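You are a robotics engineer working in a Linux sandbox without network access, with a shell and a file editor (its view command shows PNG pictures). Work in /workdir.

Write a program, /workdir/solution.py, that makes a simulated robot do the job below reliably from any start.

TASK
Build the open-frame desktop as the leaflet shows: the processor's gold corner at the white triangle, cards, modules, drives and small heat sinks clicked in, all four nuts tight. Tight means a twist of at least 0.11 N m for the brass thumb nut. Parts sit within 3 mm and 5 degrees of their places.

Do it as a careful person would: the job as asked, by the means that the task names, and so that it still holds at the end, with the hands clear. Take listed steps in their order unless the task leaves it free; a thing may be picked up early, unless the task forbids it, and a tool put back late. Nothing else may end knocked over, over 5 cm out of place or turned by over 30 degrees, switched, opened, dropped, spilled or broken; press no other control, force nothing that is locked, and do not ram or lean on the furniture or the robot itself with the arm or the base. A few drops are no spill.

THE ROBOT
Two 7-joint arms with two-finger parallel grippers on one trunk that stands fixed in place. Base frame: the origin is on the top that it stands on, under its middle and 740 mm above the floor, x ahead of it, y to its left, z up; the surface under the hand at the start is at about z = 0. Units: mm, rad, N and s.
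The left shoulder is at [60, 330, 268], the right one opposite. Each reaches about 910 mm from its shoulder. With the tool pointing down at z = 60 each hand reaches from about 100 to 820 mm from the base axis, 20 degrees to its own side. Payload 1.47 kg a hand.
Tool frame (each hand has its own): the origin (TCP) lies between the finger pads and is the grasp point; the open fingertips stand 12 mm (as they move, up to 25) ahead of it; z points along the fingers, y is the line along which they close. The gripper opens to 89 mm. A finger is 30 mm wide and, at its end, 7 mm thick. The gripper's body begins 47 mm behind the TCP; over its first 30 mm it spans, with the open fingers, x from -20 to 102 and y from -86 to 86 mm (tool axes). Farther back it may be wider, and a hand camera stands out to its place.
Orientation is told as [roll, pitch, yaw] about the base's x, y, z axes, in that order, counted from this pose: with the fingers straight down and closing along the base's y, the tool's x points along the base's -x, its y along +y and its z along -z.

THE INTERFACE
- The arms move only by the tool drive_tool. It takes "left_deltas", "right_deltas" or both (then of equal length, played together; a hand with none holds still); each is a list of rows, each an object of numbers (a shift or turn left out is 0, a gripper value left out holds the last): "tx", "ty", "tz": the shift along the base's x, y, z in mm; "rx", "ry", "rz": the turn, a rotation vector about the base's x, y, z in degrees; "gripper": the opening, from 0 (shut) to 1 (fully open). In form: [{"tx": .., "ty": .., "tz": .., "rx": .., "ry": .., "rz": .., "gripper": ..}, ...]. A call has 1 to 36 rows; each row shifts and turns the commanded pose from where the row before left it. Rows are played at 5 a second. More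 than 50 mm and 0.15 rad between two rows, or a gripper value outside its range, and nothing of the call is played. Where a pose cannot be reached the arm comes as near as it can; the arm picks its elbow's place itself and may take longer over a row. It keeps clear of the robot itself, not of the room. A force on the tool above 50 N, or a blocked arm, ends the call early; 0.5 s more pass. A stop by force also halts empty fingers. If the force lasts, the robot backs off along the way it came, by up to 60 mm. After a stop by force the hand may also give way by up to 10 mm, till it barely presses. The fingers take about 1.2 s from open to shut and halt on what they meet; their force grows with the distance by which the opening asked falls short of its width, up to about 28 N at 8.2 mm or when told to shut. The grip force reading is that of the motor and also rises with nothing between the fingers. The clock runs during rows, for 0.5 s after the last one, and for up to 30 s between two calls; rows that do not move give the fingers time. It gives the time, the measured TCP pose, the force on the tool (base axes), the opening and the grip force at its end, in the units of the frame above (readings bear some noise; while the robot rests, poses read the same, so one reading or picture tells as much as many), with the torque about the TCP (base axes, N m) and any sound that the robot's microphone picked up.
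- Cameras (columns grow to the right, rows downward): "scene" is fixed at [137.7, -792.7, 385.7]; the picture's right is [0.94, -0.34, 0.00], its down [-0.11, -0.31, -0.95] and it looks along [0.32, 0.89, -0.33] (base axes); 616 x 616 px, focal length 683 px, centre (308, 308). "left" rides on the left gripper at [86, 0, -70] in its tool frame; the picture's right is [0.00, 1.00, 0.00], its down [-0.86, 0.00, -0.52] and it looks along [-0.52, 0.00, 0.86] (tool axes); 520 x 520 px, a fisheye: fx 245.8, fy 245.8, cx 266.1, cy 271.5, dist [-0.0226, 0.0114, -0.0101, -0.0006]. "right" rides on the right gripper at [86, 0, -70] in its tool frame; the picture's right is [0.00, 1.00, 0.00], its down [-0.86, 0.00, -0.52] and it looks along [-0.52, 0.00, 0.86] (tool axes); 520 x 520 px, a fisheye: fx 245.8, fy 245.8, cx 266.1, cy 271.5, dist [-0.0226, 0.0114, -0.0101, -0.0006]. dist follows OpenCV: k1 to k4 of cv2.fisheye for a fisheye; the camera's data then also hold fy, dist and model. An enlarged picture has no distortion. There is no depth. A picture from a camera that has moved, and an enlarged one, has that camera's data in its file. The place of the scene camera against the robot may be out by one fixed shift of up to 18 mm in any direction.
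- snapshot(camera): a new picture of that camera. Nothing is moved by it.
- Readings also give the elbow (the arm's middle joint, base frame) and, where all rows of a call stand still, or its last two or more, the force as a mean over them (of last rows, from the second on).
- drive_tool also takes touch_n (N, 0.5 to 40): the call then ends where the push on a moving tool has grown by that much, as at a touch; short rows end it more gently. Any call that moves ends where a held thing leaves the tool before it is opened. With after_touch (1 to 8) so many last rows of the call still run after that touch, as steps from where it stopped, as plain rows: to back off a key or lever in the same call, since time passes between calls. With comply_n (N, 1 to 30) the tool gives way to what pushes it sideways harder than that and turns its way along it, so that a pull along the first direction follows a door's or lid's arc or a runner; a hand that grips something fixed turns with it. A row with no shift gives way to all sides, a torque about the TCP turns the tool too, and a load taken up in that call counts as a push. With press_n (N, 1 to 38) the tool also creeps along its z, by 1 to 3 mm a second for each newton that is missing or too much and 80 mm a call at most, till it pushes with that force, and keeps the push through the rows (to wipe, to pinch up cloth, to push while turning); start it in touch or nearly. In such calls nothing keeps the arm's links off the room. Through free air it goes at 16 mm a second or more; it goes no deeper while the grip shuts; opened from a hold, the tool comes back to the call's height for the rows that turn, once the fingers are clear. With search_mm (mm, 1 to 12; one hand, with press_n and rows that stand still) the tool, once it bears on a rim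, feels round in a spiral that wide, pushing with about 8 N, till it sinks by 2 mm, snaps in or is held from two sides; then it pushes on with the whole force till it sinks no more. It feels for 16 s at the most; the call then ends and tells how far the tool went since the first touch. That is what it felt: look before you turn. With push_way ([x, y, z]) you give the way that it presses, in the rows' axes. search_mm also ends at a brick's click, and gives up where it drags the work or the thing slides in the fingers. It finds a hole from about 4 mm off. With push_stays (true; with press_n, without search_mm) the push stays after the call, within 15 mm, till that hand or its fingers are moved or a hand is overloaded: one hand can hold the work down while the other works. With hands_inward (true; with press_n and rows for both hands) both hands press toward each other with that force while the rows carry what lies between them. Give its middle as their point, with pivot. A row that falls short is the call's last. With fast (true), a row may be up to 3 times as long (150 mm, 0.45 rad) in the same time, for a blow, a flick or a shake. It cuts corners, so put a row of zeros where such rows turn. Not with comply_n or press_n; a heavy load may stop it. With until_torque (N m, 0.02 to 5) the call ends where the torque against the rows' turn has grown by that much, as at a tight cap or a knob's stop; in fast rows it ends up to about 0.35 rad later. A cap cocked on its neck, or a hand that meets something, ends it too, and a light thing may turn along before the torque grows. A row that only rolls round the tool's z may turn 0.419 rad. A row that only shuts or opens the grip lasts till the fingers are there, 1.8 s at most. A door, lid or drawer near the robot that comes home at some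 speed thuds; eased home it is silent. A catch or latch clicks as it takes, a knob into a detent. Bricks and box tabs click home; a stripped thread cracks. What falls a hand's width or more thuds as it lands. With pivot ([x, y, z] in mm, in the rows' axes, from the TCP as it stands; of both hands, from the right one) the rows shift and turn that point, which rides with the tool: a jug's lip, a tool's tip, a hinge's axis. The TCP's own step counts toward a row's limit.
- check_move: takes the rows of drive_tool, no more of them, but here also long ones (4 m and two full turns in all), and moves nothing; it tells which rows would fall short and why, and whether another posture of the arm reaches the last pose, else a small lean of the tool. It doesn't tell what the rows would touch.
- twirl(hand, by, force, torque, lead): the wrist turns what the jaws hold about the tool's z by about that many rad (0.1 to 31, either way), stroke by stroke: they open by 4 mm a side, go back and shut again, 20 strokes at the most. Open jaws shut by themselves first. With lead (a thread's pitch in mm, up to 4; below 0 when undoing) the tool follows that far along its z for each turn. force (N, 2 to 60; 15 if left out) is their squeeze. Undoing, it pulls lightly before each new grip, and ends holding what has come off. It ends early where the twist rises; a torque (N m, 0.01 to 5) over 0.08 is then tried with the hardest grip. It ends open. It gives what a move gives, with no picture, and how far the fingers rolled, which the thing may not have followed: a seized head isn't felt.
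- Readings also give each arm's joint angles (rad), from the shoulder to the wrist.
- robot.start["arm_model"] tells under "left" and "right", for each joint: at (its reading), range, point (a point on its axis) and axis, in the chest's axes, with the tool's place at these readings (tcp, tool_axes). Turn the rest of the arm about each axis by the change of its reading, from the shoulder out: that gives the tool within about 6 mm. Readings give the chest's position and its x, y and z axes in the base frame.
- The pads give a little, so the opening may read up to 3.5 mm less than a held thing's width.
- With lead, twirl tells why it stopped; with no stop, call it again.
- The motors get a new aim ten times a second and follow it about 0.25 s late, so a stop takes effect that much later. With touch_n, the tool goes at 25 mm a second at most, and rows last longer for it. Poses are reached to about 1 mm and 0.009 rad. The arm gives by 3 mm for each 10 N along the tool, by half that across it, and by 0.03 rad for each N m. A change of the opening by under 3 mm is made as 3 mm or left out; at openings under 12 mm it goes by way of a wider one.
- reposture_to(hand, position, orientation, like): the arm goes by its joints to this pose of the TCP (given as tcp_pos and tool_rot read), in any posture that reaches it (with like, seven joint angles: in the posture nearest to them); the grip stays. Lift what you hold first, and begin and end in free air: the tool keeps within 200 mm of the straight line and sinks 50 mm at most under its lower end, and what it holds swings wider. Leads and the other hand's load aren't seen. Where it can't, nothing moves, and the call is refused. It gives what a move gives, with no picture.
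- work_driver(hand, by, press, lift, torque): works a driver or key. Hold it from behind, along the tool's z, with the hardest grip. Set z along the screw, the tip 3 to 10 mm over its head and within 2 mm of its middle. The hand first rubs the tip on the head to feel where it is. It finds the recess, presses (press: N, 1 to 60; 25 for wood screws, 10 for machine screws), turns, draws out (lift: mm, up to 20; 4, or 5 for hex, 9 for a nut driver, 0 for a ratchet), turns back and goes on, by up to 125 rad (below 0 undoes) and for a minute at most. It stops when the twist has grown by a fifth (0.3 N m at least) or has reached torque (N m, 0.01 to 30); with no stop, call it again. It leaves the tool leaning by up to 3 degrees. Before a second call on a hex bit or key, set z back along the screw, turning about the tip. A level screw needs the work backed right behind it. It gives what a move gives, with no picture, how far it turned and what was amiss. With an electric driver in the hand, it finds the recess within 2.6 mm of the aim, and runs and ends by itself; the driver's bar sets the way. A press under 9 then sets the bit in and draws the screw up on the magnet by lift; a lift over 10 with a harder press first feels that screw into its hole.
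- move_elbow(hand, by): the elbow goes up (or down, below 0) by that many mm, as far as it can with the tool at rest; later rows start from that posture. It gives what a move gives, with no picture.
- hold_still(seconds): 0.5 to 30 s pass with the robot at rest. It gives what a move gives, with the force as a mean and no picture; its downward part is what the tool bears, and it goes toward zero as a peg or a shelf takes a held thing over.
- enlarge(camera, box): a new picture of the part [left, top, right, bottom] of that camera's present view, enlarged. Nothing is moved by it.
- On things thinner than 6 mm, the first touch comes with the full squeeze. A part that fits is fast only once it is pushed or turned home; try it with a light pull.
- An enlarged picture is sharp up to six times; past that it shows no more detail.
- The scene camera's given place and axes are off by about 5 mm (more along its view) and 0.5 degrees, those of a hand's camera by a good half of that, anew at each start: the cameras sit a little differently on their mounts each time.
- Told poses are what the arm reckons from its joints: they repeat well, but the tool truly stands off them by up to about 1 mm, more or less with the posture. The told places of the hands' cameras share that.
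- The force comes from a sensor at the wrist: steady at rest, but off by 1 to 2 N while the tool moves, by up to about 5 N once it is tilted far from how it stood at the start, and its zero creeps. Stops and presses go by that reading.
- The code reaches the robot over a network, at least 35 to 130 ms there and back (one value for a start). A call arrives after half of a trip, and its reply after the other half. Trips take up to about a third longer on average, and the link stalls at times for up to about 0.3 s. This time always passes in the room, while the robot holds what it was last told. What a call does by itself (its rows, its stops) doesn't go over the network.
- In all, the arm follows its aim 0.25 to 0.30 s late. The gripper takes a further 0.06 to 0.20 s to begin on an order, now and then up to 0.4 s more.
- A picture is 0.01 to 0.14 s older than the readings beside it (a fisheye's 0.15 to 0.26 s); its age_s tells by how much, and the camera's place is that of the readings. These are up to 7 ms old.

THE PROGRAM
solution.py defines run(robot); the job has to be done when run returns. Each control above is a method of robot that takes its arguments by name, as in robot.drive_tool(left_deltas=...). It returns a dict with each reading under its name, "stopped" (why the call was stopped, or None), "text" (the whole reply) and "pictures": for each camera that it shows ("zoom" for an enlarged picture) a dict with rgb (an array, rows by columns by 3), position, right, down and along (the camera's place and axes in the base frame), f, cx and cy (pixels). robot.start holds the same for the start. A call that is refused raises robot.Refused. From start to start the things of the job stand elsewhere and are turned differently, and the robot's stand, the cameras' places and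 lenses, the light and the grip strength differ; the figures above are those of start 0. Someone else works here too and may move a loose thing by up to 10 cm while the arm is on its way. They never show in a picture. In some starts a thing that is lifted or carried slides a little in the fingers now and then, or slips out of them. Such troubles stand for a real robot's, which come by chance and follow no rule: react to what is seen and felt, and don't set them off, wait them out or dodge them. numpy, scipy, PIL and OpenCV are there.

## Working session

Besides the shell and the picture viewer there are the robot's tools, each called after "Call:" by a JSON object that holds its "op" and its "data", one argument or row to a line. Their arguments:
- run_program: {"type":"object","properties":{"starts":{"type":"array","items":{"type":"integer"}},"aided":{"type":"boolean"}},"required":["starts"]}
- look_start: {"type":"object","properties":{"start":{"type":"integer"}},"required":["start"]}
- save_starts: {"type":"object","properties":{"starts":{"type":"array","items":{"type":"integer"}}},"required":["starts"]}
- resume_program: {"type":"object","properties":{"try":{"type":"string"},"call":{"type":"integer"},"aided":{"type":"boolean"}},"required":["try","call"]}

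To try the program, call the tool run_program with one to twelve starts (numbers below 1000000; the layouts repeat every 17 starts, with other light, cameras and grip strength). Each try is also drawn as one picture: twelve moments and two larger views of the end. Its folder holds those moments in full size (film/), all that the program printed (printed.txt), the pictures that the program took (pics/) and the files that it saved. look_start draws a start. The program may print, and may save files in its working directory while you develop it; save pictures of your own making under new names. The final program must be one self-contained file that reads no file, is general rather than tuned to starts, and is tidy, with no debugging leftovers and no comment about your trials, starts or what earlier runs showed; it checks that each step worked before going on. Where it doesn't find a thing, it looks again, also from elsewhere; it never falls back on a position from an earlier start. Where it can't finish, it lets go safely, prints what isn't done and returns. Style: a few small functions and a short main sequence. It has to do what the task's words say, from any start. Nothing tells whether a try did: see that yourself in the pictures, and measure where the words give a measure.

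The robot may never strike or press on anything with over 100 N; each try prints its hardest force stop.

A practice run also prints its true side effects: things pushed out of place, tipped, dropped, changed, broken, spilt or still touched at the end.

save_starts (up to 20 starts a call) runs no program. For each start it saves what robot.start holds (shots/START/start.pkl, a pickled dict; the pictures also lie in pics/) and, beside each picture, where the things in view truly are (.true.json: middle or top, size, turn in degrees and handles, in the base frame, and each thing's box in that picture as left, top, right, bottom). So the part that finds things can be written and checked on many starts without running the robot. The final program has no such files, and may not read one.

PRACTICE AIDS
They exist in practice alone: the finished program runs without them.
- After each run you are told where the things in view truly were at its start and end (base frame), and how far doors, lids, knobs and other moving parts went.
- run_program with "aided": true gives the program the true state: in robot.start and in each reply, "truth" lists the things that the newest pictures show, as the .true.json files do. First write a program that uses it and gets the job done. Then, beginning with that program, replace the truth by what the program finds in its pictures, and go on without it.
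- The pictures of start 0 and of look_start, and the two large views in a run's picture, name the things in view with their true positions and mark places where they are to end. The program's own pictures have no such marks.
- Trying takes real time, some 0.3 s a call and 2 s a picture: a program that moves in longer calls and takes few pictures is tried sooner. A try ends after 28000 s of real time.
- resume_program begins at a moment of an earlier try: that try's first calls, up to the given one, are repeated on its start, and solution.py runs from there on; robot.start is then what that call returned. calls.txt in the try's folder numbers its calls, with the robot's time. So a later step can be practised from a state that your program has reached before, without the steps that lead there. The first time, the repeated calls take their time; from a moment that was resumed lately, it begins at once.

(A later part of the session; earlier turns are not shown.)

```bash
cd /workdir; cat src/k_work.py
```

```text
# ---------------------------------------------------------------- handling parts

def measure(thing, view, spread, wide, others, axes=np.eye(4), stretch=0.0, rivals=()):
    """A thing's pose and quality of fit in one view."""
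    def fitted(guess, leeway):
        return fit(thing.shape, guess, [view], np.array(leeway), others, axes, stretch=stretch)

    return refit(fitted, thing.place, spread, wide, rivals)


def take(bench, arm, part, grip, joints):
    """Closes the hand on a part that lies ready or that the other hand shows. Gives the force on the empty hand."""
    width, expected = grip.widths[0], part.place
    arm.open_to(width + 2 * SLACK)
    try:
        arm.travel(joints, bench.scene(arm))
    except Trouble:
        part.shun(arm, grip)
        raise
    others = bench.sights(part) + [(hand_shape(round(arm.other.gap)), arm.other.place)]
    height, tilt = (1.5, 0.015) if arm.other.held or part.strayed else (0.4, 0.005)
    yaw = 0.005 if part.base in bench.racks else 0.03
    view = arm.look_at(part.outline(8))
    if view.sees(placed(expected, part.shape.skin[0][:200]), others).mean() > 0.15:
        place, quality = measure(part, view, [1.5, 1.5, height, tilt, tilt, yaw], [4, 4, 2 * height, 0.04, 0.04, 3 * yaw],
                                 others, stretch=part.stretch)
        part.put(place, part.base)
        if quality < 0.1 or not part.is_near(expected, 7, 0.3):
            raise Trouble(f"the {part.name} is no longer where it was")

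    def pinched(short):
        return part.body.at(part.place).clearance(between_fingers(width).at(backed(tool, short))) < 0

    tool = part.place @ grip.tools[0]
    free, idle, shallow = arm.slide(backed(tool, 45), speed=80), arm.force, not pinched(4.5)
    free = free and arm.slide(backed(tool, 0.5 * shallow), speed=20, touch_n=5)
    if free and shallow:
        arm.open_to(width + 2)
        free = arm.slide(backed(tool, -3), speed=8, touch_n=4)
    if not free:
        arm.slide(backed(arm.place, 0.5))
    short = placed(inv(arm.place), tool[:3, 3])[2]
    if pinched(short + 1.5):
        arm.open_to(0)
        if max(0.25, width - 4) < arm.gap < width + 4.5:
            arm.held, arm.held_gap, part.tried = part, arm.gap, []
            part.put(backed(arm.place, -short) @ inv(grip.tools[0]), arm)
            return idle
    part.shun(arm, grip)
    withdraw(arm, max(width, arm.gap - SLACK))
    raise Trouble(f"the fingers missed the {part.name}")


def withdraw(arm, width):
    """Opens the hand and takes it back."""
    arm.held = None
    arm.open_to(width + 2 * SLACK)
    arm.slide(backed(arm.place, APPROACH), speed=100)


def squared(arm):
    """The held part's place with the faces that lie nearly flat on the pads lying quite so."""
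    part, closing = arm.held, arm.place[:3, 1]
    normal = max([*part.place[:3, :3].T, *-part.place[:3, :3].T], key=closing.dot)
    turn = np.cross(normal, closing) * (normal @ closing > np.cos(0.06))
    return pose(part.middle, turn) @ pose(-part.middle) @ part.place


def check_hold(bench, arm):
    """Measures how the part sits in the hand, where it may have slid or turned. Tells whether that is about as it was."""
    part, expected, closing = arm.held, squared(arm), arm.place[:3, 1]
    if part.hidden_by(arm):
        return True
    part.put(expected, arm)
    pads, down = pose(placed(arm.place, (fingertip(arm.gap) - 8) * Z)), closing[2] * closing - Z
    slid = np.array([pads @ pose(way * down, turn * closing) @ inv(pads) @ expected
                     for way, turn in itertools.product((0, 6, 12, 18, 24), (-0.2, 0, 0.2))])
    rivals = [*slid[part.body.at(slid).clearance(between_fingers(arm.gap).at(arm.place)) < 0], *(expected @ turn for turn in part.lookalikes)]
    view = arm.look_at(part.outline(8))
    place, quality = measure(part, view, [0.45, 0.3, 2.8, 0.003, 0.009, 0.006], [4, 0.4, 4, 0.004, 0.12, 0.008],
                             bench.sights(part), arm.place, part.stretch, rivals)
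    if quality > 0.1:
        part.put(part.marked(place, view), arm)
    return part.is_near(expected, 6, 0.15)


def check_frame(bench, arm, seat):
    """Measures where the frame stands, by the camera that is to guide the hand. Tells whether it showed there clearly."""
    frame, others = bench.frame, bench.sights(bench.frame)
    if seat[2, 3] > bench.fan.seat[2, 3]:
        frame, others = bench.frame_with_fan, bench.sights(bench.frame, bench.fan)
        frame.put(bench.frame.place)
    points = frame.shape.edges[0]
    view = arm.look_at(placed(frame.place, points[np.linalg.norm((points - seat[:3, 3])[:, :2], axis=1) < 75]), 115)
    place, quality = measure(frame, view, [1.2, 1.2, 0.6, 0.003, 0.003, 0.005], [4, 4, 0.6, 0.003, 0.003, 0.02], others)
    bench.frame.put(place)
    return quality > 0.16


def is_in_seat(bench, part):
    return any(part.is_near(raised(bench.frame.place @ seat, 2), 4, 0.3) for seat in part.seats)


def lies_home(bench, part):
    """Tells whether the part is one that is only laid in, and lies where it should."""
    loose = not part.clicks and not isinstance(part, Nut)
    return loose and any(part.is_near(bench.frame.place @ seat, 2, 3 * DEG) for seat in part.seats)


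def pick(bench, part):
    """Finds the part and lifts it. Tells whether it did, or else the part lies home or holds fast in its seat."""
    views = locate(bench, part)
    part.put(part.marked(part.place, views[0]))
    if lies_home(bench, part):
        return False
    part.tried.append(part.middle)
    arm, (grip, *_) = choose(bench, part, [(arm, at_pick(bench, arm, part, part.grips)[0]) for arm in bench.arms])
    usable_grip, joints = at_pick(bench, arm, part, grip)
    if np.isinf(usable_grip.costs[0]):
        part.shun(arm, grip)
        raise Trouble(f"the {part.name} is out of reach")
    in_seat = is_in_seat(bench, part)
    on_rack = min(part.body.at(part.place).clearance(rack.body.at(rack.place)) for rack in bench.racks) < 2
    pull = 1.7 + part.shape.radius / 60 if on_rack else 4 if in_seat else 12
    bench.make_way(arm)
    idle, start = take(bench, arm, part, grip, joints[0])[2], arm.place
    if arm.slide(raised(start, 22), speed=25, touch_n=pull + 2.5 + max(0, arm.force[2] - idle)) and idle - arm.force[2] < pull:
        arm.slide(raised(start, LIFT), speed=80)
        return True
    arm.slide(start, speed=25, touch_n=10)
    part.put(part.place)
    part.shun(arm, grip)
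    withdraw(arm, arm.gap)
    if not in_seat:
        raise Trouble(f"the {part.name} sticks")
    return False


def held_grip(arm):
    return Grips(inv(arm.held.local)[None], np.array([arm.gap + 1]), np.zeros(1))


def hand_over(bench, giver, grip):
    part = giver.held
    give_joints, take_joints = meeting(bench, giver, part, grip)
    bench.go(giver, give_joints)
    if check_hold(bench, giver):
        take(bench, giver.other, part, grip, take_joints)
        withdraw(giver, giver.gap)


def regrip(bench, part):
    """Passes the part from hand to hand till it is held so that it can go in."""
    for _ in range(5):
        arm = part.base
        check_hold(bench, arm)
        _, (_, *onward) = choose(bench, part, [(arm, held_grip(arm))])
        if not onward:
            return
        hand_over(bench, arm, onward[0])
    raise Trouble(f"the {part.name} keeps changing hands")


def lay_down(bench, arm):
    """Puts what the hand holds on a free spot of the table."""
    hand, scene = arm.hand(), bench.scene(arm, parked=True)
    spots = pose(RNG.uniform((170, -350, 0), (480, 550, 0), (400, 3)))
    spots = spots[np.argsort(-Boxes.of([(-30, 30, -30, 30, 45, 50)]).at(spots).clearance(scene, 90).round())[:40]]
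    reach = (hand.poses[:, 2, 3] + hand.extent()[:, 2]).max()
    tools = spots @ downward(reach * Z, RNG.uniform(-np.pi, np.pi, len(spots)))
    joints, found = arm.postures([raised(tools, 25), tools], hand, scene, 15)
    if not found.any():
        raise Trouble(f"there is no room to put the {arm.held.name} down")
    bench.go(arm, joints[found.argmax()])
    arm.lower(40)
    arm.lose()
    withdraw(arm, arm.gap + 20)


# ---------------------------------------------------------------- setting parts in

def height_above(bench, part, seat):
    return part.middle[2] - placed(bench.frame.place @ seat, part.shape.middle)[2]


def offer(bench, arm, doubting=True):
    """Brings the held part just above its seat, and gives that seat."""
    part = arm.held
    costs, (seat,), (joints,) = at_seat(bench, arm, part, held_grip(arm))
    if np.isinf(costs[0]):
        raise Trouble(f"the {part.name} cannot be set in as it is held")
    bench.go(arm, joints)
    for height in (8, 3):
        if not check_hold(bench, arm):
            arm.slide(raised(arm.place, part.depth + HOVER - height_above(bench, part, seat)), speed=50)
            raise Trouble(f"the {part.name} has moved in the fingers")
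        if not check_frame(bench, arm, seat) and doubting and height > 3:
            follow(bench, bench.frame, views_round(bench, bench.frame, 2))
            return offer(bench, arm, False)
        arm.slide(raised(bench.frame.place @ seat, part.depth + height) @ inv(part.local), speed=3 * height, touch_n=4)
    return seat


def feel_in(bench, arm, seat):
    """Lowers the held part into its seat. It feels for the mouth if it lands on the rim, and rocks if it jams there."""
    part, clicks, mouth = arm.held, arm.clicks, raised(bench.frame.place @ seat, arm.held.depth)
    foot = np.r_[placed(mouth, part.shape.middle)[:2], bench.frame.place[2, 3] + part.seat[2, 3] + part.depth]
    for way in (None, 2.5, Z, arm.place[:3, 1], 4, Z):
        if np.ndim(way):
            arm.rock(foot, 1.6 * DEG * way)
        elif way:
            arm.feel_round(way)
        arm.lower(height_above(bench, part, seat) + 8)
        if arm.clicks > clicks or height_above(bench, part, seat) < part.entered:
            break
    if isinstance(part, Nut):
        arm.feel_round(2.5)
    missed = height_above(bench, part, seat) >= part.entered or np.linalg.norm((part.middle - foot)[:2]) > 4
    if missed and arm.clicks == clicks and not part.hidden_by(arm):
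        arm.slide(raised(arm.place, part.depth + HOVER - height_above(bench, part, seat)), speed=30)
        raise Trouble(f"the {part.name} does not go in")


def walls_felt(arm, idle):
    """Moves the held part to either side of its foot. Gives the ways in which it met a wall."""
    start, ways = raised(arm.place, 0.7), []
    for way in np.outer((1, -1), arm.held.place[:3, 0]):
        arm.slide(start, speed=20)
        arm.slide(pose(2.5 * way) @ start, speed=8, touch_n=5)
        if (idle - arm.bear()) @ way > 0.8:
            ways.append(way)
    arm.slide(start, speed=20)
    return ways


def push_in(bench, arm, seat):
    """Lowers the held part into its seat and presses on it. If its thin foot then stands beside the slot, it moves over."""
    part, clicks, idle = arm.held, arm.clicks, arm.bear()
    while True:
        feel_in(bench, arm, seat)
        if arm.clicks == clicks and not isinstance(part, Nut):
            arm.press(26 if part.clicks else 7)
        walls = walls_felt(arm, idle) if part.topples and arm.clicks == clicks and part.misses < 4 else None
        if walls is None or len(walls) == 2 or arm.clicks > clicks:
            return
        part.misses += 1
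        arm.slide(raised(arm.place, part.depth + (8 if walls else HOVER)), speed=30)
        if not walls:
            raise Trouble(f"the {part.name} has missed its slot")
        arm.slide(pose(4.8 * walls[0]) @ arm.aim, speed=30)
        part.put(raised(bench.frame.place @ seat, part.depth + 4), arm)


def stand_over(bench, part, height, gap, cost_of):
    """Brings the nearest hand that can over the part's seat, fingers down. Gives it, and its pose with their tips at height."""
    tools = part.seat @ downward((height + fingertip(gap)) * Z, np.arange(0, 360, 15) * DEG)
    for arm in sorted(bench.arms, key=lambda arm: np.linalg.norm(arm.place[:3, 3] - part.middle)):
        scene, lowest = bench.scene(arm, part, parked=True), bench.frame.place @ tools
        joints, found = arm.postures([raised(lowest, 40), lowest], hand_boxes(gap), scene, 5)
        costs = np.where(found & (hand_boxes(gap).at(lowest).clearance(scene) > 2), cost_of(arm, tools, joints), np.inf)
        if np.isfinite(costs.min()):
            arm.open_to(gap)
            bench.go(arm, joints[costs.argmin()])
            check_frame(bench, arm, part.seat)
            return arm, bench.frame.place @ tools[costs.argmin()]
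    raise Trouble(f"no hand gets at the {part.name}")


def press_home(bench, part):
    """Presses on the part with shut fingertips that lie across it. Tells whether it clicked."""
    def cost_of(arm, tools, joints):
        crossing = np.abs(tools[:, 0, 0])
        return np.where(crossing > 0.6, np.abs(joints - arm.joints).max(1) - 3 * crossing, np.inf)

    arm, lowest = stand_over(bench, part, part.shape.high[2] - 3, 0, cost_of)
    clicks = arm.clicks
    if arm.slide(raised(lowest, 12), speed=40, touch_n=4) and not arm.lower(26):
        arm.slide(raised(lowest, 40), speed=60)
        return False
    arm.press(42)
    arm.slide(raised(lowest, 40), speed=60)
    return arm.clicks > clicks


def roll_home(bench, coin):
    """Rolls a coin cell that stands loose in its socket on by steps, and presses after each. Tells whether it clicked."""
    def cost_of(arm, tools, joints):
        return np.where(np.abs(tools[:, 0, 1]) > 0.99, strain(joints), np.inf)

    arm, upright = stand_over(bench, coin, 13, 3 + 2 * SLACK, cost_of)
    before, after = (pose(coin.middle, way * 12 * DEG * upright[:3, 1]) @ pose(-coin.middle) @ upright for way in (-1, 1))
    clicks = arm.clicks
    arm.slide(raised(before, 15), speed=40)
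    for _ in range(22):
        arm.slide(before, speed=20, touch_n=6)
        arm.open_to(0)
        if arm.clicks > clicks or not 2 < arm.gap < 5:
            break
        arm.slide(raised(after, 4), speed=25, touch_n=8)
        arm.lower(5)
        arm.press(30)
        arm.open_to(3 + 2 * SLACK)
    withdraw(arm, 3)
    return arm.clicks > clicks


def click_in(bench, part):
    """Makes a part click that stands in its seat. Tells whether it did."""
    return press_home(bench, part) or (roll_home if isinstance(part, Coin) else press_home)(bench, part)


def turn_nut(arm, nut, lowest, way):
    """Turns a nut by one stroke, in the middle of the wrist's range, where the elbow keeps still. Tells what stopped it."""
    middle = raised(lowest, max(0.5, 3.5 - nut.turned * nut.pitch / (2 * np.pi)))
    if not all(arm.slide(middle @ pose(turn=roll * Z), speed=25, touch_n=5) for roll in (0, -way * nut.stroke / 2)):
        return "a touch"
    reply = arm.call("twirl", hand=arm.side, by=way * nut.stroke, lead=way * nut.pitch, torque=0.16)
    nut.turned += way * max(0.5, abs(reply.get("fingers rolled", 0)))
    return (reply["stopped"] or "") if arm.gap > nut.width else "an empty grip"


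def screw_down(bench, nut):
    """Turns a nut down its stud, and tells whether it got as far as it was to go. One that jams early is undone again."""
    arm, lowest = stand_over(bench, nut, 3.5, nut.width + 2 * SLACK, lambda arm, tools, joints: strain(joints) + np.abs(joints[:, 6]))
    seen = lowest = levelled(lowest, lowest[2, 3])
    stop = ""
    while nut.turned < (72 if nut.snug else 28) and (not stop or "too hard" in stop):
        stop = turn_nut(arm, nut, lowest, 1)
        drawn = (0.6 * lowest + 0.4 * arm.place - seen)[:3, 3] * [1, 1, 0]  # the stud draws the hand toward its axis
        lowest = pose(drawn.clip(-3.5, 3.5)) @ seen
    jammed = "torque" in stop and nut.turned < 24
    while jammed and nut.turned > -3 and not turn_nut(arm, nut, lowest, -1):
        pass
    withdraw(arm, nut.width)
    return not jammed if "torque" in stop else not nut.snug and nut.turned >= 28


def is_seated(bench, arm, part):
    """Tells whether the part shows at its place."""
    view, seat = arm.look_at(part.outline(8)), part.place
    place, quality = measure(part, view, [0.8, 0.8, 0.5, 0.008, 0.008, 0.01], [3, 3, 2, 0.08, 0.08, 0.06], bench.sights(part), stretch=part.stretch)
    part.put(part.marked(place, view))
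    seated = quality > 0.15 and part.is_near(seat, part.leeway, 4 * DEG)
    part.put(seat, bench.frame)
    return seated


def set_in(bench, arm):
    """Sets the held part into its seat, makes it fast and lets go. Tells whether it is home."""
    part, clicks = arm.held, arm.clicks
    seat, width = offer(bench, arm), arm.gap
    push_in(bench, arm, seat)
    height, part.strayed = height_above(bench, part, seat), True
    part.put(bench.frame.place @ seat, bench.frame)
    withdraw(arm, width)
    if isinstance(part, Nut):
        part.turned = 0.0
        return screw_down(bench, part)
    if part.clicks:
        return arm.clicks > clicks or click_in(bench, part)
    return height < part.down and is_seated(bench, arm, part)


def make_fast(bench, part):
    """Finishes a part that has caught in its seat by itself. Tells whether it is home."""
    part.put(part.place, bench.frame)
    if isinstance(part, Nut):
        return screw_down(bench, part)
    if part.clicks:
        return press_home(bench, part) or height_above(bench, part, part.seat) < 1.5
    return lies_home(bench, part)


def install(bench, part):
    """Gets a part into its place, taking it up again from wherever a failed attempt has left it."""
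    failures = 0
    for _ in range(9):
        try:
            if isinstance(part.base, Arm) or pick(bench, part):
                regrip(bench, part)
                part.done = set_in(bench, part.base)
            else:
                part.done = make_fast(bench, part)
            if part.done:
                return
            raise Trouble(f"the {part.name} is not home")
        except Exception as trouble:
            print(f"{part.name}: {trouble}")
            failures = failures + 1 if isinstance(part.base, Arm) else 0
        if failures > 1:
            part.shun(part.base, held_grip(part.base))
            with contextlib.suppress(Trouble, Slip):
                lay_down(bench, part.base)


def tighten(bench, nuts):
    """Draws the nuts tight crosswise. The fan settles under them, so it goes round till none of them gives any more."""
    for _ in range(4):
        before = np.array([nut.turned for nut in nuts])
        for nut in nuts:
            started, nut.done, nut.snug = nut.done, False, True
            with contextlib.suppress(Trouble):
                nut.done = started and screw_down(bench, nut)
            if not nut.done:
                install(bench, nut)
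        if np.abs(before - [nut.turned for nut in nuts]).max() < 1.5 or not all(nut.done for nut in nuts):
            break
```

```bash
cd /workdir; cat src/g_parts.py; cat src/h_bench.py; cat src/j_plan.py; cat src/l_main.py
```

```text
class Thing:
    """Something on the table. It may rest on, or be held by, a base that it moves with."""

    def __init__(self, name, solids, body=None):
        self.name, self.shape, self.body = name, Shape(solids), bounds(solids) if body is None else body
        self.base = self.local = self.first_place = None
        self.strayed = False  # it may have tumbled
        self.tried = []  # where it has been looked or reached for in vain

    def put(self, place, base=None):
        self.base, self.local = base, place if base is None else inv(base.place) @ place

    @property
    def place(self):
        return self.local if self.base is None else self.base.place @ self.local

    @property
    def sight(self):
        return self.shape, self.place

    @property
    def middle(self):
        return placed(self.place, self.shape.middle)

    def outline(self, margin=0.0):
        """The corners of a box round the thing."""
        return placed(self.place, np.array(list(itertools.product(*zip(self.shape.low - margin, self.shape.high + margin)))))


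UPRIGHT = np.eye(4)
ON_EITHER_FACE = [pose(turn=side * np.pi / 2 * Y) for side in (1, -1)]
ON_A_FACE = ON_EITHER_FACE[:1]
ON_ITS_SIDE = [pose(turn=np.pi / 2 * X)]
TUMBLED = [UPRIGHT] + ON_EITHER_FACE + [pose(turn=quarters * np.pi / 2 * X) for quarters in (1, 2, 3)]
SLACK = 4.0  # how far each open finger stands off what it is to grip


@dataclass
class Grips:
    """Ways to hold a part: the tool's poses in the part's axes, the widths between the fingers, and how poor each is."""
    tools: np.ndarray
    widths: np.ndarray
    costs: np.ndarray

    def __getitem__(self, which):
        return Grips(self.tools[which], self.widths[which], self.costs[which])

    def clearance(self, place, scene, slack=SLACK, spare=0.0):
        gaps = np.zeros(len(self.widths))
        for width in np.unique(self.widths):
            same = self.widths == width
            gaps[same] = hand_boxes(width + 2 * spare, slack).at(place @ self.tools[same]).clearance(scene, 5)
        return gaps


def grips_on(pinch, middle):
    """The tool's pose, the width and the cost of many grips on two opposite faces."""
    axis, low, high = pinch[0], np.array(pinch[1::2]), np.array(pinch[2::2])
    (closing, u, v), size, centre = np.roll(np.eye(3), -axis, 0), high - low, (low + high) / 2
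    shares, overhang = np.linspace(-0.5, 0.5, 21), max(0, abs(centre - middle)[axis] - 40)
    face = (shares[:, None, None] * u + shares[:, None] * v).reshape(-1, 3) * size
    for angle, offset in itertools.product(np.arange(0, 360, 15) * DEG, np.arange(-7, 8) * (8 if size @ (u + v) > 45 else 4)):
        z = np.cos(angle) * u + np.sin(angle) * v
        x = np.cross(closing, z)
        under = face[np.abs(face @ x - offset) < 15]
        for depth in (3, 6, 8, 11, 15, 22, 30) if len(under) > 40 else ():
            tip = (under @ z).min() + depth
            touched = under[under @ z < tip]
            spread = np.sqrt(touched.var(0).sum()) + 0.1
            lever = np.linalg.norm(np.cross(centre + touched.mean(0) - middle, closing))
            cost = (8 + lever) / (6 * spread) + 2 / depth + abs(touched.mean(0) @ x - offset) / 15
            if cost < 3.6:
                for side in (1, -1):
                    origin = centre + offset * x + (tip - fingertip(size[axis])) * z
                    yield pose_of_axes(origin, side * x, side * closing, z), size[axis], cost + overhang / 8


class Part(Thing):
    """A thing to be built in.

    seat is its place on the frame, where it fits in so many turns about the upright and goes in by depth.
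    pinches are boxes whose opposite faces the fingers may grip: the axis across them, then x0, x1, y0, y1, z0, z1.
    It may be lying in those rests, or be at home: on that rack, at that place.
    """
    spins = np.eye(4)[None]  # the turns of a round part about its axis
    down, leeway = 2.5, 3.0  # how high over its seat the hand may leave it, and how far from there it may then seem to lie

    def __init__(self, name, solids, seat, turns, depth, pinches, lying=(), home=None, clicks=True):
        super().__init__(name, solids)
        self.seat, self.equals = pose(seat), (self.spins[:, None] @ turns_about(Z, turns)).reshape(-1, 4, 4)
        self.depth, self.pinches, self.lying, self.home, self.clicks = depth, pinches, list(lying), home, clicks
        self.stretch = 0.003 + 0.5 / self.shape.radius
        self.done, self.mishaps, self.misses = False, collections.Counter(), 0

    def put(self, place, base=None):
        super().put(place, base)
        if base is None and self.home and self.is_near(self.holder, 4, 0.1):
            super().put(raised(place, self.home[1][2] - place[2, 3]), self.home[0])

    def is_near(self, place, shift, turn):
        """Tells whether the part is within a shift and a turn of a place."""
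        step = step_between(place @ pose(self.shape.middle), self.place @ pose(self.shape.middle))
        return np.linalg.norm(step[:3]) < shift and np.linalg.norm(step[3:]) < turn

    def shun(self, arm, grip):
        """Makes a grip that did not work, those like it and the arm that tried it less welcome."""
        self.grips.costs += np.abs(self.grips.tools - grip.tools[0])[:, :3, :3].max((1, 2)) < 0.3
        self.mishaps[arm] += 1

    def hidden_by(self, arm):
        """Tells whether too little of the part shows between the fingers to measure it there."""
        return False

    @property
    def seats(self):
        return self.seat @ self.equals

    @property
    def entered(self):
        """The height above its seat under which the part is surely past the rim."""
        return max(1.5, self.depth / 3)

    @property
    def topples(self):
        """Whether its foot is too thin to stand on."""
        return np.ptp(self.shape.corners[self.shape.corners[:, 2] < 1, 0]) < 2

    @property
    def holder(self):
        return self.home[0].place @ pose(self.home[1])

    @cached_property
    def rests(self):
        """The different ways up in which the part may come to lie."""
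        rests = []
        for rest in TUMBLED:
            if all((turned(self.equals, rest[2, :3]) @ known[2, :3]).max() < 0.99 for known in rests):
                rests.append(rest)
        return rests

    @cached_property
    def lookalikes(self):
        """The turns about the middle of its bulk after which the part fills about the same room, but is not the same."""
        bulk = max(massive(self.shape.solids), key=lambda rings: np.ptp(rings, axis=(0, 1)).prod())
        size, middle, turns = self.shape.high - self.shape.low, bulk.mean((0, 1)), [np.eye(4)]
        for turn in pose(turn=Rotation.create_group("O").as_rotvec()):
            same = any(np.allclose(turn[:3, :3], (known @ equal)[:3, :3], atol=0.01) for known in turns for equal in self.equals)
            if np.allclose(np.abs(turned(turn, size)), size, atol=1) and not same:
                turns.append(turn)
        return [pose(middle) @ turn @ pose(-middle) for turn in turns[1:]]

    @cached_property
    def grips(self):
        found = []
        for pinch in self.pinches:
            grips = Grips(*map(np.array, zip(*grips_on(pinch, self.shape.skin[0].mean(0)))))
            grips = grips[grips.clearance(np.eye(4), self.body, spare=0.6) > 0.2]
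            is_round = self.spins[-1, pinch[0], pinch[0]] < 0.99
            found += [(spin @ grips.tools, grips.widths, grips.costs) for spin in self.spins[:6 if is_round else 1]]
        return Grips(*map(np.concatenate, zip(*found)))

    def marked(self, place, view):
        """The place, turned so that the part's mark lies on the one in the view."""
        return place


class Processor(Part):
    """The fingertips land on the socket's rim before it is down, so it drops the last bit."""
    entered, down, leeway = 4.5, 4.5, 2.2

    def marked(self, place, view):
        places = place @ turns_about(Z, 4)
        spots = view.pixels(placed(places, ring((-9.6, -9.6, 4.8), 1.8)))
        gold = likeness(view.colours(spots), GOLD).mean(1) * (placed(inv(place), view.camera[:3, 3])[2] > 20)
        return places[np.argmax(gold + [0.1, 0, 0, 0])]


class Nut(Part):
    entered, spins, width, pitch, stroke = 7.5, turns_about(Z, 12), 17.6, 0.7, 150 * DEG
    turned = 0.0  # how far it has gone onto its stud
    snug = False  # it is to be drawn tight, and not only run down to just above the fan


class Coin(Part):
    """It clicks in only with its own top up, which no picture tells. In its holder it has rolled against the slot's end."""
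    spins = pose(10 * Z) @ turns_about(X, 12) @ pose(-10 * Z)

    def put(self, place, base=None):
        shift = placed(inv(self.holder) @ place, self.shape.middle) - self.shape.middle
        super().put(self.holder @ pose(shift) if base is None and np.linalg.norm(shift) < 4 else place, base)

    def hidden_by(self, arm):
        return arm.gap < 10

    @property
    def seats(self):
        return super().seats[:None if self.strayed else 2]

    @property
    def holder(self):
        return super().holder @ pose(10 * Z, 6 * DEG * X) @ pose(-10 * Z)


class Rack(Thing):
    """A rack, which is known by the coloured parts that stand in it."""

    def __init__(self, name, solids, stock):
        super().__init__(name, solids)
        stock = [solid for solids, holder in stock for solid in moved(solids, pose(holder))]
        self.stock, self.stocked = Shape(stock), Shape(solids + stock)


def slot(name, height=BOARD + 4):
    return (*SLOTS[name][1:3], height)


def across(axes, x, y, z0, z1):
    return [("xyz".index(axis), -x, x, -y, y, z0, z1) for axis in axes]


BRACKET_PINCHES = [(2, -2.7, 15.2, 76, 83, 10, 72), (1, -2.7, 15.2, 82, 83, 62, 72)]


def leaflet_steps(parts_rack, card_rack):
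    """The parts, step by step as the leaflet has them."""
    return [
        [Processor("processor", PROCESSOR, (*SOCKET, BOARD + 5), 1, 4,
                   across("xy", 15.4, 15.4, 1.2, 4.7) + across("xy", 18.6, 18.6, 0, 1.2) + across("z", 15.4, 15.4, 0, 4.7),
                   home=(parts_rack, (0, 0, 18)), clicks=False)],
        [Part("chipset heat sink", CHIPSET_SINK, slot("chipset", BOARD + 2), 4, 3, across("xyz", 17, 17, 0, 14)),
         Part("regulator heat sink", REGULATOR_SINK, slot("regulator", BOARD + 2), 2, 3, across("xyz", 28, 8, 0, 22), ON_ITS_SIDE)],
        [Part("processor cooler", COOLER, (*SOCKET, BOARD + 10), 2, 50, across("xyz", 30, 30, 0, 26), clicks=False)],
        [Part("cooler fan", FAN, (*SOCKET, BOARD + 36), 4, 24, across("xyz", 30, 30, 0, 15), clicks=False)],
        [Nut("thumb nut", NUT, (*(SOCKET + stud), BOARD + 51), 1, 9,
             across("x", 8.8, 1, 5, 11) + across("x", 4.5, 1, -0.4, 2.6) + across("z", 7, 7, 0, 11), clicks=False) for stud in STUDS],
        [Part("memory stick", MEMORY, slot(name), 2, 3, [(0, -3.3, 3.3, -66, 66, 8, 36), (2, -0.7, 0.7, -66, 66, 0, 36)],
              ON_A_FACE, (card_rack, holder)) for name, holder in MEMORY_HOLDERS.items()],
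        [Part("power module", POWER, slot("power"), 2, 6,
              [(0, -6.5, 6.5, -22, 22, 16, 39.5), (1, -0.8, 0.8, -26, 26, 12, 42), (1, -5, 5, -25.5, 25.5, 0, 12),
               (2, -5, 5, -26, 26, 0, 42)], ON_A_FACE, (parts_rack, (55, 70, 8))),
         Part("flash module", FLASH, slot("flash"), 2, 3.5, across("xy", 3.1, 11.4, 8, 44) + across("z", 3.1, 10, 0, 44), ON_A_FACE, (parts_rack, (10, 75, 8))),
         Coin("coin cell", COIN, slot("coin"), 2, 6, across("x", 1.6, 7, 3, 17) + across("y", 2.4, 10, 9, 11),
              ON_A_FACE, (parts_rack, (-35, 74, 8)))],
        [Part("network card", NETWORK, slot("network"), 1, 6,
              [(0, -0.8, 0.8, -30, 60, 10, 62), (0, -0.8, 9.8, 0, 24, 24, 48), (1, 0.8, 9.8, 0, 24, 24, 48),
               (2, 0.8, 9.8, 0, 24, 24, 48), (2, -0.8, 0.8, 20, 80, 10, 62), (2, -0.8, 0.8, -15, 15, 0, 62),
               (1, -0.8, 0.8, -17, 17, 0, 10), (2, 0.8, 14, 60.5, 82, 18, 56), (1, 0.8, 14, 60.5, 83, 18, 56),
               *BRACKET_PINCHES], ON_EITHER_FACE, (card_rack, (-101.3, -11.2, 8))),
         Part("graphics card", GRAPHICS, slot("graphics"), 1, 6,
              [(0, -0.8, 14.6, -62, 70, 12, 60), (2, -0.8, 0.8, -40, 40, 0, 62), (2, 0.8, 14.6, -62, 70, 12.3, 60),
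               (2, -0.8, 0.8, 44, 80, 10, 62), *BRACKET_PINCHES], ON_EITHER_FACE, (card_rack, (-54.3, -10, 8)))],
        [Part(colour + " disk drive", drive(colour), (*BAYS[colour], 18), 2, 20.5,
              [(1, -35, 35, -5.8, 5.8, 60, 106), (0, -34.8, 34.8, -5, 5, 20, 106)], ON_ITS_SIDE, (parts_rack, holder))
         for colour, holder in DRIVE_HOLDERS.items()]]
# ---------------------------------------------------------------- the bench

class Bench:
    """The two arms, the room and the things in it."""

    def __init__(self, robot):
        self.arms = left, right = Arm(robot, "left"), Arm(robot, "right")
        left.other, right.other = right, left
        self.frame, self.leaflet = Thing("frame", FRAME, FRAME_BODY), Thing("leaflet", LEAFLET, LEAFLET_BODY)
        self.racks = (Rack("parts rack", PARTS_RACK, [(drive(colour), holder) for colour, holder in DRIVE_HOLDERS.items()]),
                      Rack("card rack", CARD_RACK, [(MEMORY, holder) for holder in MEMORY_HOLDERS.values()]))
        self.steps = leaflet_steps(*self.racks)
        self.parts = [part for step in self.steps for part in step]
        self.fan, self.frame_with_fan = self.steps[3][0], Thing("frame", FRAME + FAN_ON_STUDS)
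        self.first_views = []
        self.set_walls(680, table_edge([left.first_view], 1, 420) - 8)
        self.unknown = Boxes.of([(150, 900, -900, 900, 0, 115), (500, 900, -300, 500, 0, 270), (-200, 150, -900, 900, 0, 60)])

    def set_walls(self, back, left):
        self.back, self.left = back, left
        self.room = Boxes.of(TRUNK + [(-400, 1000, -900, 900, -200, 0), (back, 1000, -900, 900, 0, 1200),
                                      (-400, 1000, left, 1000, 0, 1200), (-400, 1000, left - 25, left, 260, 1200)])
        self.walls = Shape([box("grey", back, 1200, -1200, 1200, -1, 800), box("grey", -1200, 1200, left, 1200, -1, 800),
                            box("grey", -1200, -40, -1200, 1200, -1, 0), rod("grey", 0, 0, 52, 0, 150)]
                           + [rod("white", *arm.foot[:2], 66, 0, 150) for arm in self.arms]), np.eye(4)

    def found(self, *without):
        things = self.frame, self.leaflet, *self.racks, *self.parts
        return [thing for thing in things if thing.local is not None and thing not in without]

    def sights(self, *without):
        return [thing.sight for thing in self.found(*without)]

    def bodies(self, *without):
        return sum((thing.body.at(thing.place) for thing in self.found(*without)), self.room)

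    def scene(self, arm, *without, parked=False):
        """All that the arm must keep clear of, with the other arm where it is or parked."""
        return self.bodies(arm.held, *without) + self.unknown + arm.other.boxes(PARKED if parked else arm.other.joints)

    def park(self, arm):
        arm.travel(PARKED, self.scene(arm))

    def make_way(self, arm):
        """Parks the other arm, and before that this one if it stands in the other's way."""
        try:
            self.park(arm.other)
        except Trouble:
            self.park(arm)
            self.park(arm.other)

    def go(self, arm, joints):
        """Takes an arm to a posture, with the other one out of the way."""
        self.make_way(arm)
        arm.travel(joints, self.scene(arm))

    def look(self, points, distance, unlike=(), heading=None, arms=None):
        """A view of the points, by the nearest arm that can get one, with an empty hand if possible."""
        target = points.mean(0)
        for arm in arms or sorted(self.arms, key=lambda arm: (bool(arm.held), np.linalg.norm(arm.foot - target))):
            with contextlib.suppress(Trouble):
                self.go(arm, arm.viewpoint(target, distance, self.scene(arm, parked=True), unlike, heading))
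                return arm.look_at(points)
        raise Trouble(f"no camera gets a view of {np.round(target)}")

    def look_again(self, view):
        arm, joints, points = view.station
        self.go(arm, joints)
        if arm.gap < OPEN - 3:
            arm.open_to(OPEN)
        return arm.look_at(points)
# ---------------------------------------------------------------- choosing grips

APPROACH = 65.0  # how far short of a grip the hand stops to look
LIFT = 60.0
HOVER = 40.0  # how far above its seat's mouth a part stops
HANDOVER = 3.0  # the cost of passing a part to the other hand


def kinds_of(tools, costs):
    """The usable grips from the cheapest on, the cheapest one of each way of turning the hand, and each grip's way."""
    order = np.argsort(costs)[:np.isfinite(costs).sum()]
    _, firsts, kinds = np.unique(tools[order, :3, :3].round(2) + 0, axis=0, return_index=True, return_inverse=True)
    return order, order[firsts], kinds.ravel()


def usable(bench, arm, part, grips, place, stops_of, most_lean):
    """The cost of each grip with the part at a place, infinite where the arm cannot use it, and the postures to arrive in."""
    scene, tools = bench.scene(arm, part, parked=True), place @ grips.tools
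    lean = np.arccos(np.clip(-tools[:, 2, 2], -1, 1))
    upright, gaps, joints = (lean < most_lean) & np.isfinite(grips.costs), np.zeros(len(tools)), np.zeros((len(tools), 7))
    made = grips.costs == 0  # a grip that the hand already has is kept if it nearly fits
    gaps[upright] = grips[upright].clearance(place, scene + arm.links[:2]) + 1.5 * made[upright]
    costs = np.where(gaps > 0.8, grips.costs + 1.5 / np.maximum(gaps, 0.8) + 3 * (lean / most_lean) ** 1.5, np.inf)
    order, firsts, kinds = kinds_of(tools, costs)
    if len(order):
        postures, found = arm.postures(stops_of(tools[firsts]), hand_boxes(30), scene, 5)
        costs[order] += np.where(found, strain(postures) + part.mishaps[arm] / 2, np.inf)[kinds]
        joints[order] = postures[kinds]
    return Grips(grips.tools, grips.widths, costs), joints


def at_pick(bench, arm, part, grips):
    return usable(bench, arm, part, grips, part.place, lambda tools: [backed(tools, APPROACH), tools, raised(tools, LIFT)], 80 * DEG)


def at_seat(bench, arm, part, grips):
    """The cost of setting the part in with each grip, the best of its seats for that, and the postures to arrive in."""
    def stops(tools):
        return [raised(tools, part.depth + HOVER), tools, backed(tools, APPROACH)]

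    options = [usable(bench, arm, part, grips, bench.frame.place @ seat, stops, 50 * DEG) for seat in part.seats]
    costs, joints = np.array([option.costs for option, _ in options]), np.array([joints for _, joints in options])
    costs += np.linalg.norm(placed(inv(part.seat) @ part.seats[:, None] @ grips.tools, 15 * Z)[..., :2], axis=-1) / 30
    costs[(joints[..., 3] < 0.62) & (grips.costs > 0)] = np.inf  # a grip yet to be made needs reach to spare
    best = costs.argmin(0)
    return costs.min(0), part.seats[best], joints[best, np.arange(len(best))]


def handed_on(part, grips):
    """The part's grips with the cost of taking it over from one of the given grips, and from which."""
    firsts = kinds_of(grips.tools, grips.costs)[1]
    givers = firsts[np.argsort(grips.costs[firsts] + RNG.random(len(firsts)))[:30]]
    costs = np.full((len(givers), len(part.grips.costs)), np.inf)
    for row, giver in zip(costs, givers):
        apart = part.grips.tools[:, :3, 2] @ grips.tools[giver, :3, 2] < 0.3
        gaps = part.grips[apart].clearance(np.eye(4), hand_boxes(grips.widths[giver], SLACK).at(grips.tools[giver]))
        row[apart] = np.where(gaps > 2, grips.costs[giver] + HANDOVER + 4 / np.maximum(gaps, 2), np.inf)
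    return Grips(part.grips.tools, part.grips.widths, part.grips.costs + costs.min(0)), givers[costs.argmin(0)]


def choose(bench, part, options):
    """From pairs of an arm and its possible grips: the best arm, and the grips by which the part goes from hand to hand."""
    best, least = None, np.inf
    stages = [(arm, [grips], []) for arm, grips in options]
    for first, layers, links in stages:
        if np.isfinite(layers[-1].costs).any():
            costs = at_seat(bench, first.other if len(links) % 2 else first, part, layers[-1])[0]
            if costs.min() < least:
                chain = [np.argmin(costs + 0.1 * RNG.random(len(costs)))]
                for link in links[::-1]:
                    chain.insert(0, link[chain[0]])
                best, least = (first, [layer[[k]] for layer, k in zip(layers, chain)]), costs.min()
            if len(links) < 2 and layers[-1].costs.min() + HANDOVER + 2 < least:
                takers, link = handed_on(part, layers[-1])
                stages.append((first, layers + [takers], links + [link]))
    if best is None:
        raise Trouble(f"no grip gets the {part.name} into its place")
    return best


def hemmed_in(arm, joints, other_joints):
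    """For pairs of postures, whether the other arm stands in this one's straight way to where it parks."""
    steps = joints + np.linspace(0.2, 1, 10)[:, None, None] ** 2 * (PARKED - joints)
    return arm.boxes(steps).clearance(arm.other.boxes(other_joints)).min(0) < 15


def meeting(bench, giver, part, grip):
    """Postures of both arms in which the giver shows the part, and the other hand stands ready for the grip."""
    taker, count = giver.other, 3000
    places = pose(RNG.uniform((220, -150, 130), (450, 200, 320), (count, 3)), Rotation.random(count, RNG).as_rotvec())
    gives, takes = places @ inv(part.local), places @ grip.tools[0]
    natural = sum(tools[:, :3, 2] @ unit(np.array([100, -arm.foot[1], -400])) for arm, tools in ((giver, gives), (taker, takes)))
    chosen = np.argsort(-natural)[:120]
    gives, takes, scene = gives[chosen], takes[chosen], bench.scene(giver, parked=True)
    give_joints, given = giver.postures([gives, backed(gives, APPROACH)], giver.hand(), scene, 20)
    take_joints, taken = taker.postures([backed(takes, APPROACH), takes], hand_boxes(grip.widths[0], SLACK),
                                        bench.scene(taker, part, parked=True), 20)
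    closed = taker.solve(takes, take_joints, rounds=8)[0]
    room = np.minimum(giver.boxes(give_joints).clearance(taker.link_boxes(closed)),
                      giver.link_boxes(give_joints).clearance(taker.boxes(closed)))
    fitting = np.flatnonzero(given & taken & (room > 15))
    if not len(fitting):
        raise Trouble(f"the hands cannot meet at the {part.name}")
    give_joints, take_joints, closed = give_joints[fitting], take_joints[fitting], closed[fitting]
    opened = giver.solve(backed(gives[fitting], APPROACH), give_joints, rounds=8)[0]
    costs = strain(give_joints) + strain(take_joints) + places[chosen[fitting], 2, 3] / 200
    costs += 2 * hemmed_in(giver, opened, closed) + hemmed_in(taker, take_joints, give_joints)
    return give_joints[costs.argmin()], take_joints[costs.argmin()]
def is_blocked(bench, part):
    """Tells whether another part lies on this one, or no grip gets at it."""
    covered = any(part.body.at(raised(part.place, 15)).clearance(other.body.at(other.place)) < 0
                  and other.middle[2] > part.middle[2] for other in bench.parts if other is not part)
    return covered or all(np.isinf(at_pick(bench, arm, part, part.grips)[0].costs.min()) for arm in bench.arms)


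def clear_away(bench):
    """Puts down what the hands still hold, and takes them out of the way."""
    for arm in bench.arms:
        with contextlib.suppress(Trouble, Slip):
            if arm.held:
                lay_down(bench, arm)
    for arm in bench.arms:
        with contextlib.suppress(Trouble, Slip):
            bench.make_way(arm)


def run(robot):
    bench = Bench(robot)
    try:
        survey(bench)
        for step in bench.steps:
            for part in sorted(step, key=lambda part: is_blocked(bench, part)):
                install(bench, part)
            if isinstance(step[0], Nut):
                tighten(bench, step)
            if not all(part.done for part in step):
                break
    except Exception as trouble:
        print(trouble)
    clear_away(bench)
    undone = [part.name for part in bench.parts if not part.done]
    print("Not done: " + ", ".join(undone) if undone else "The desktop is built.")
```

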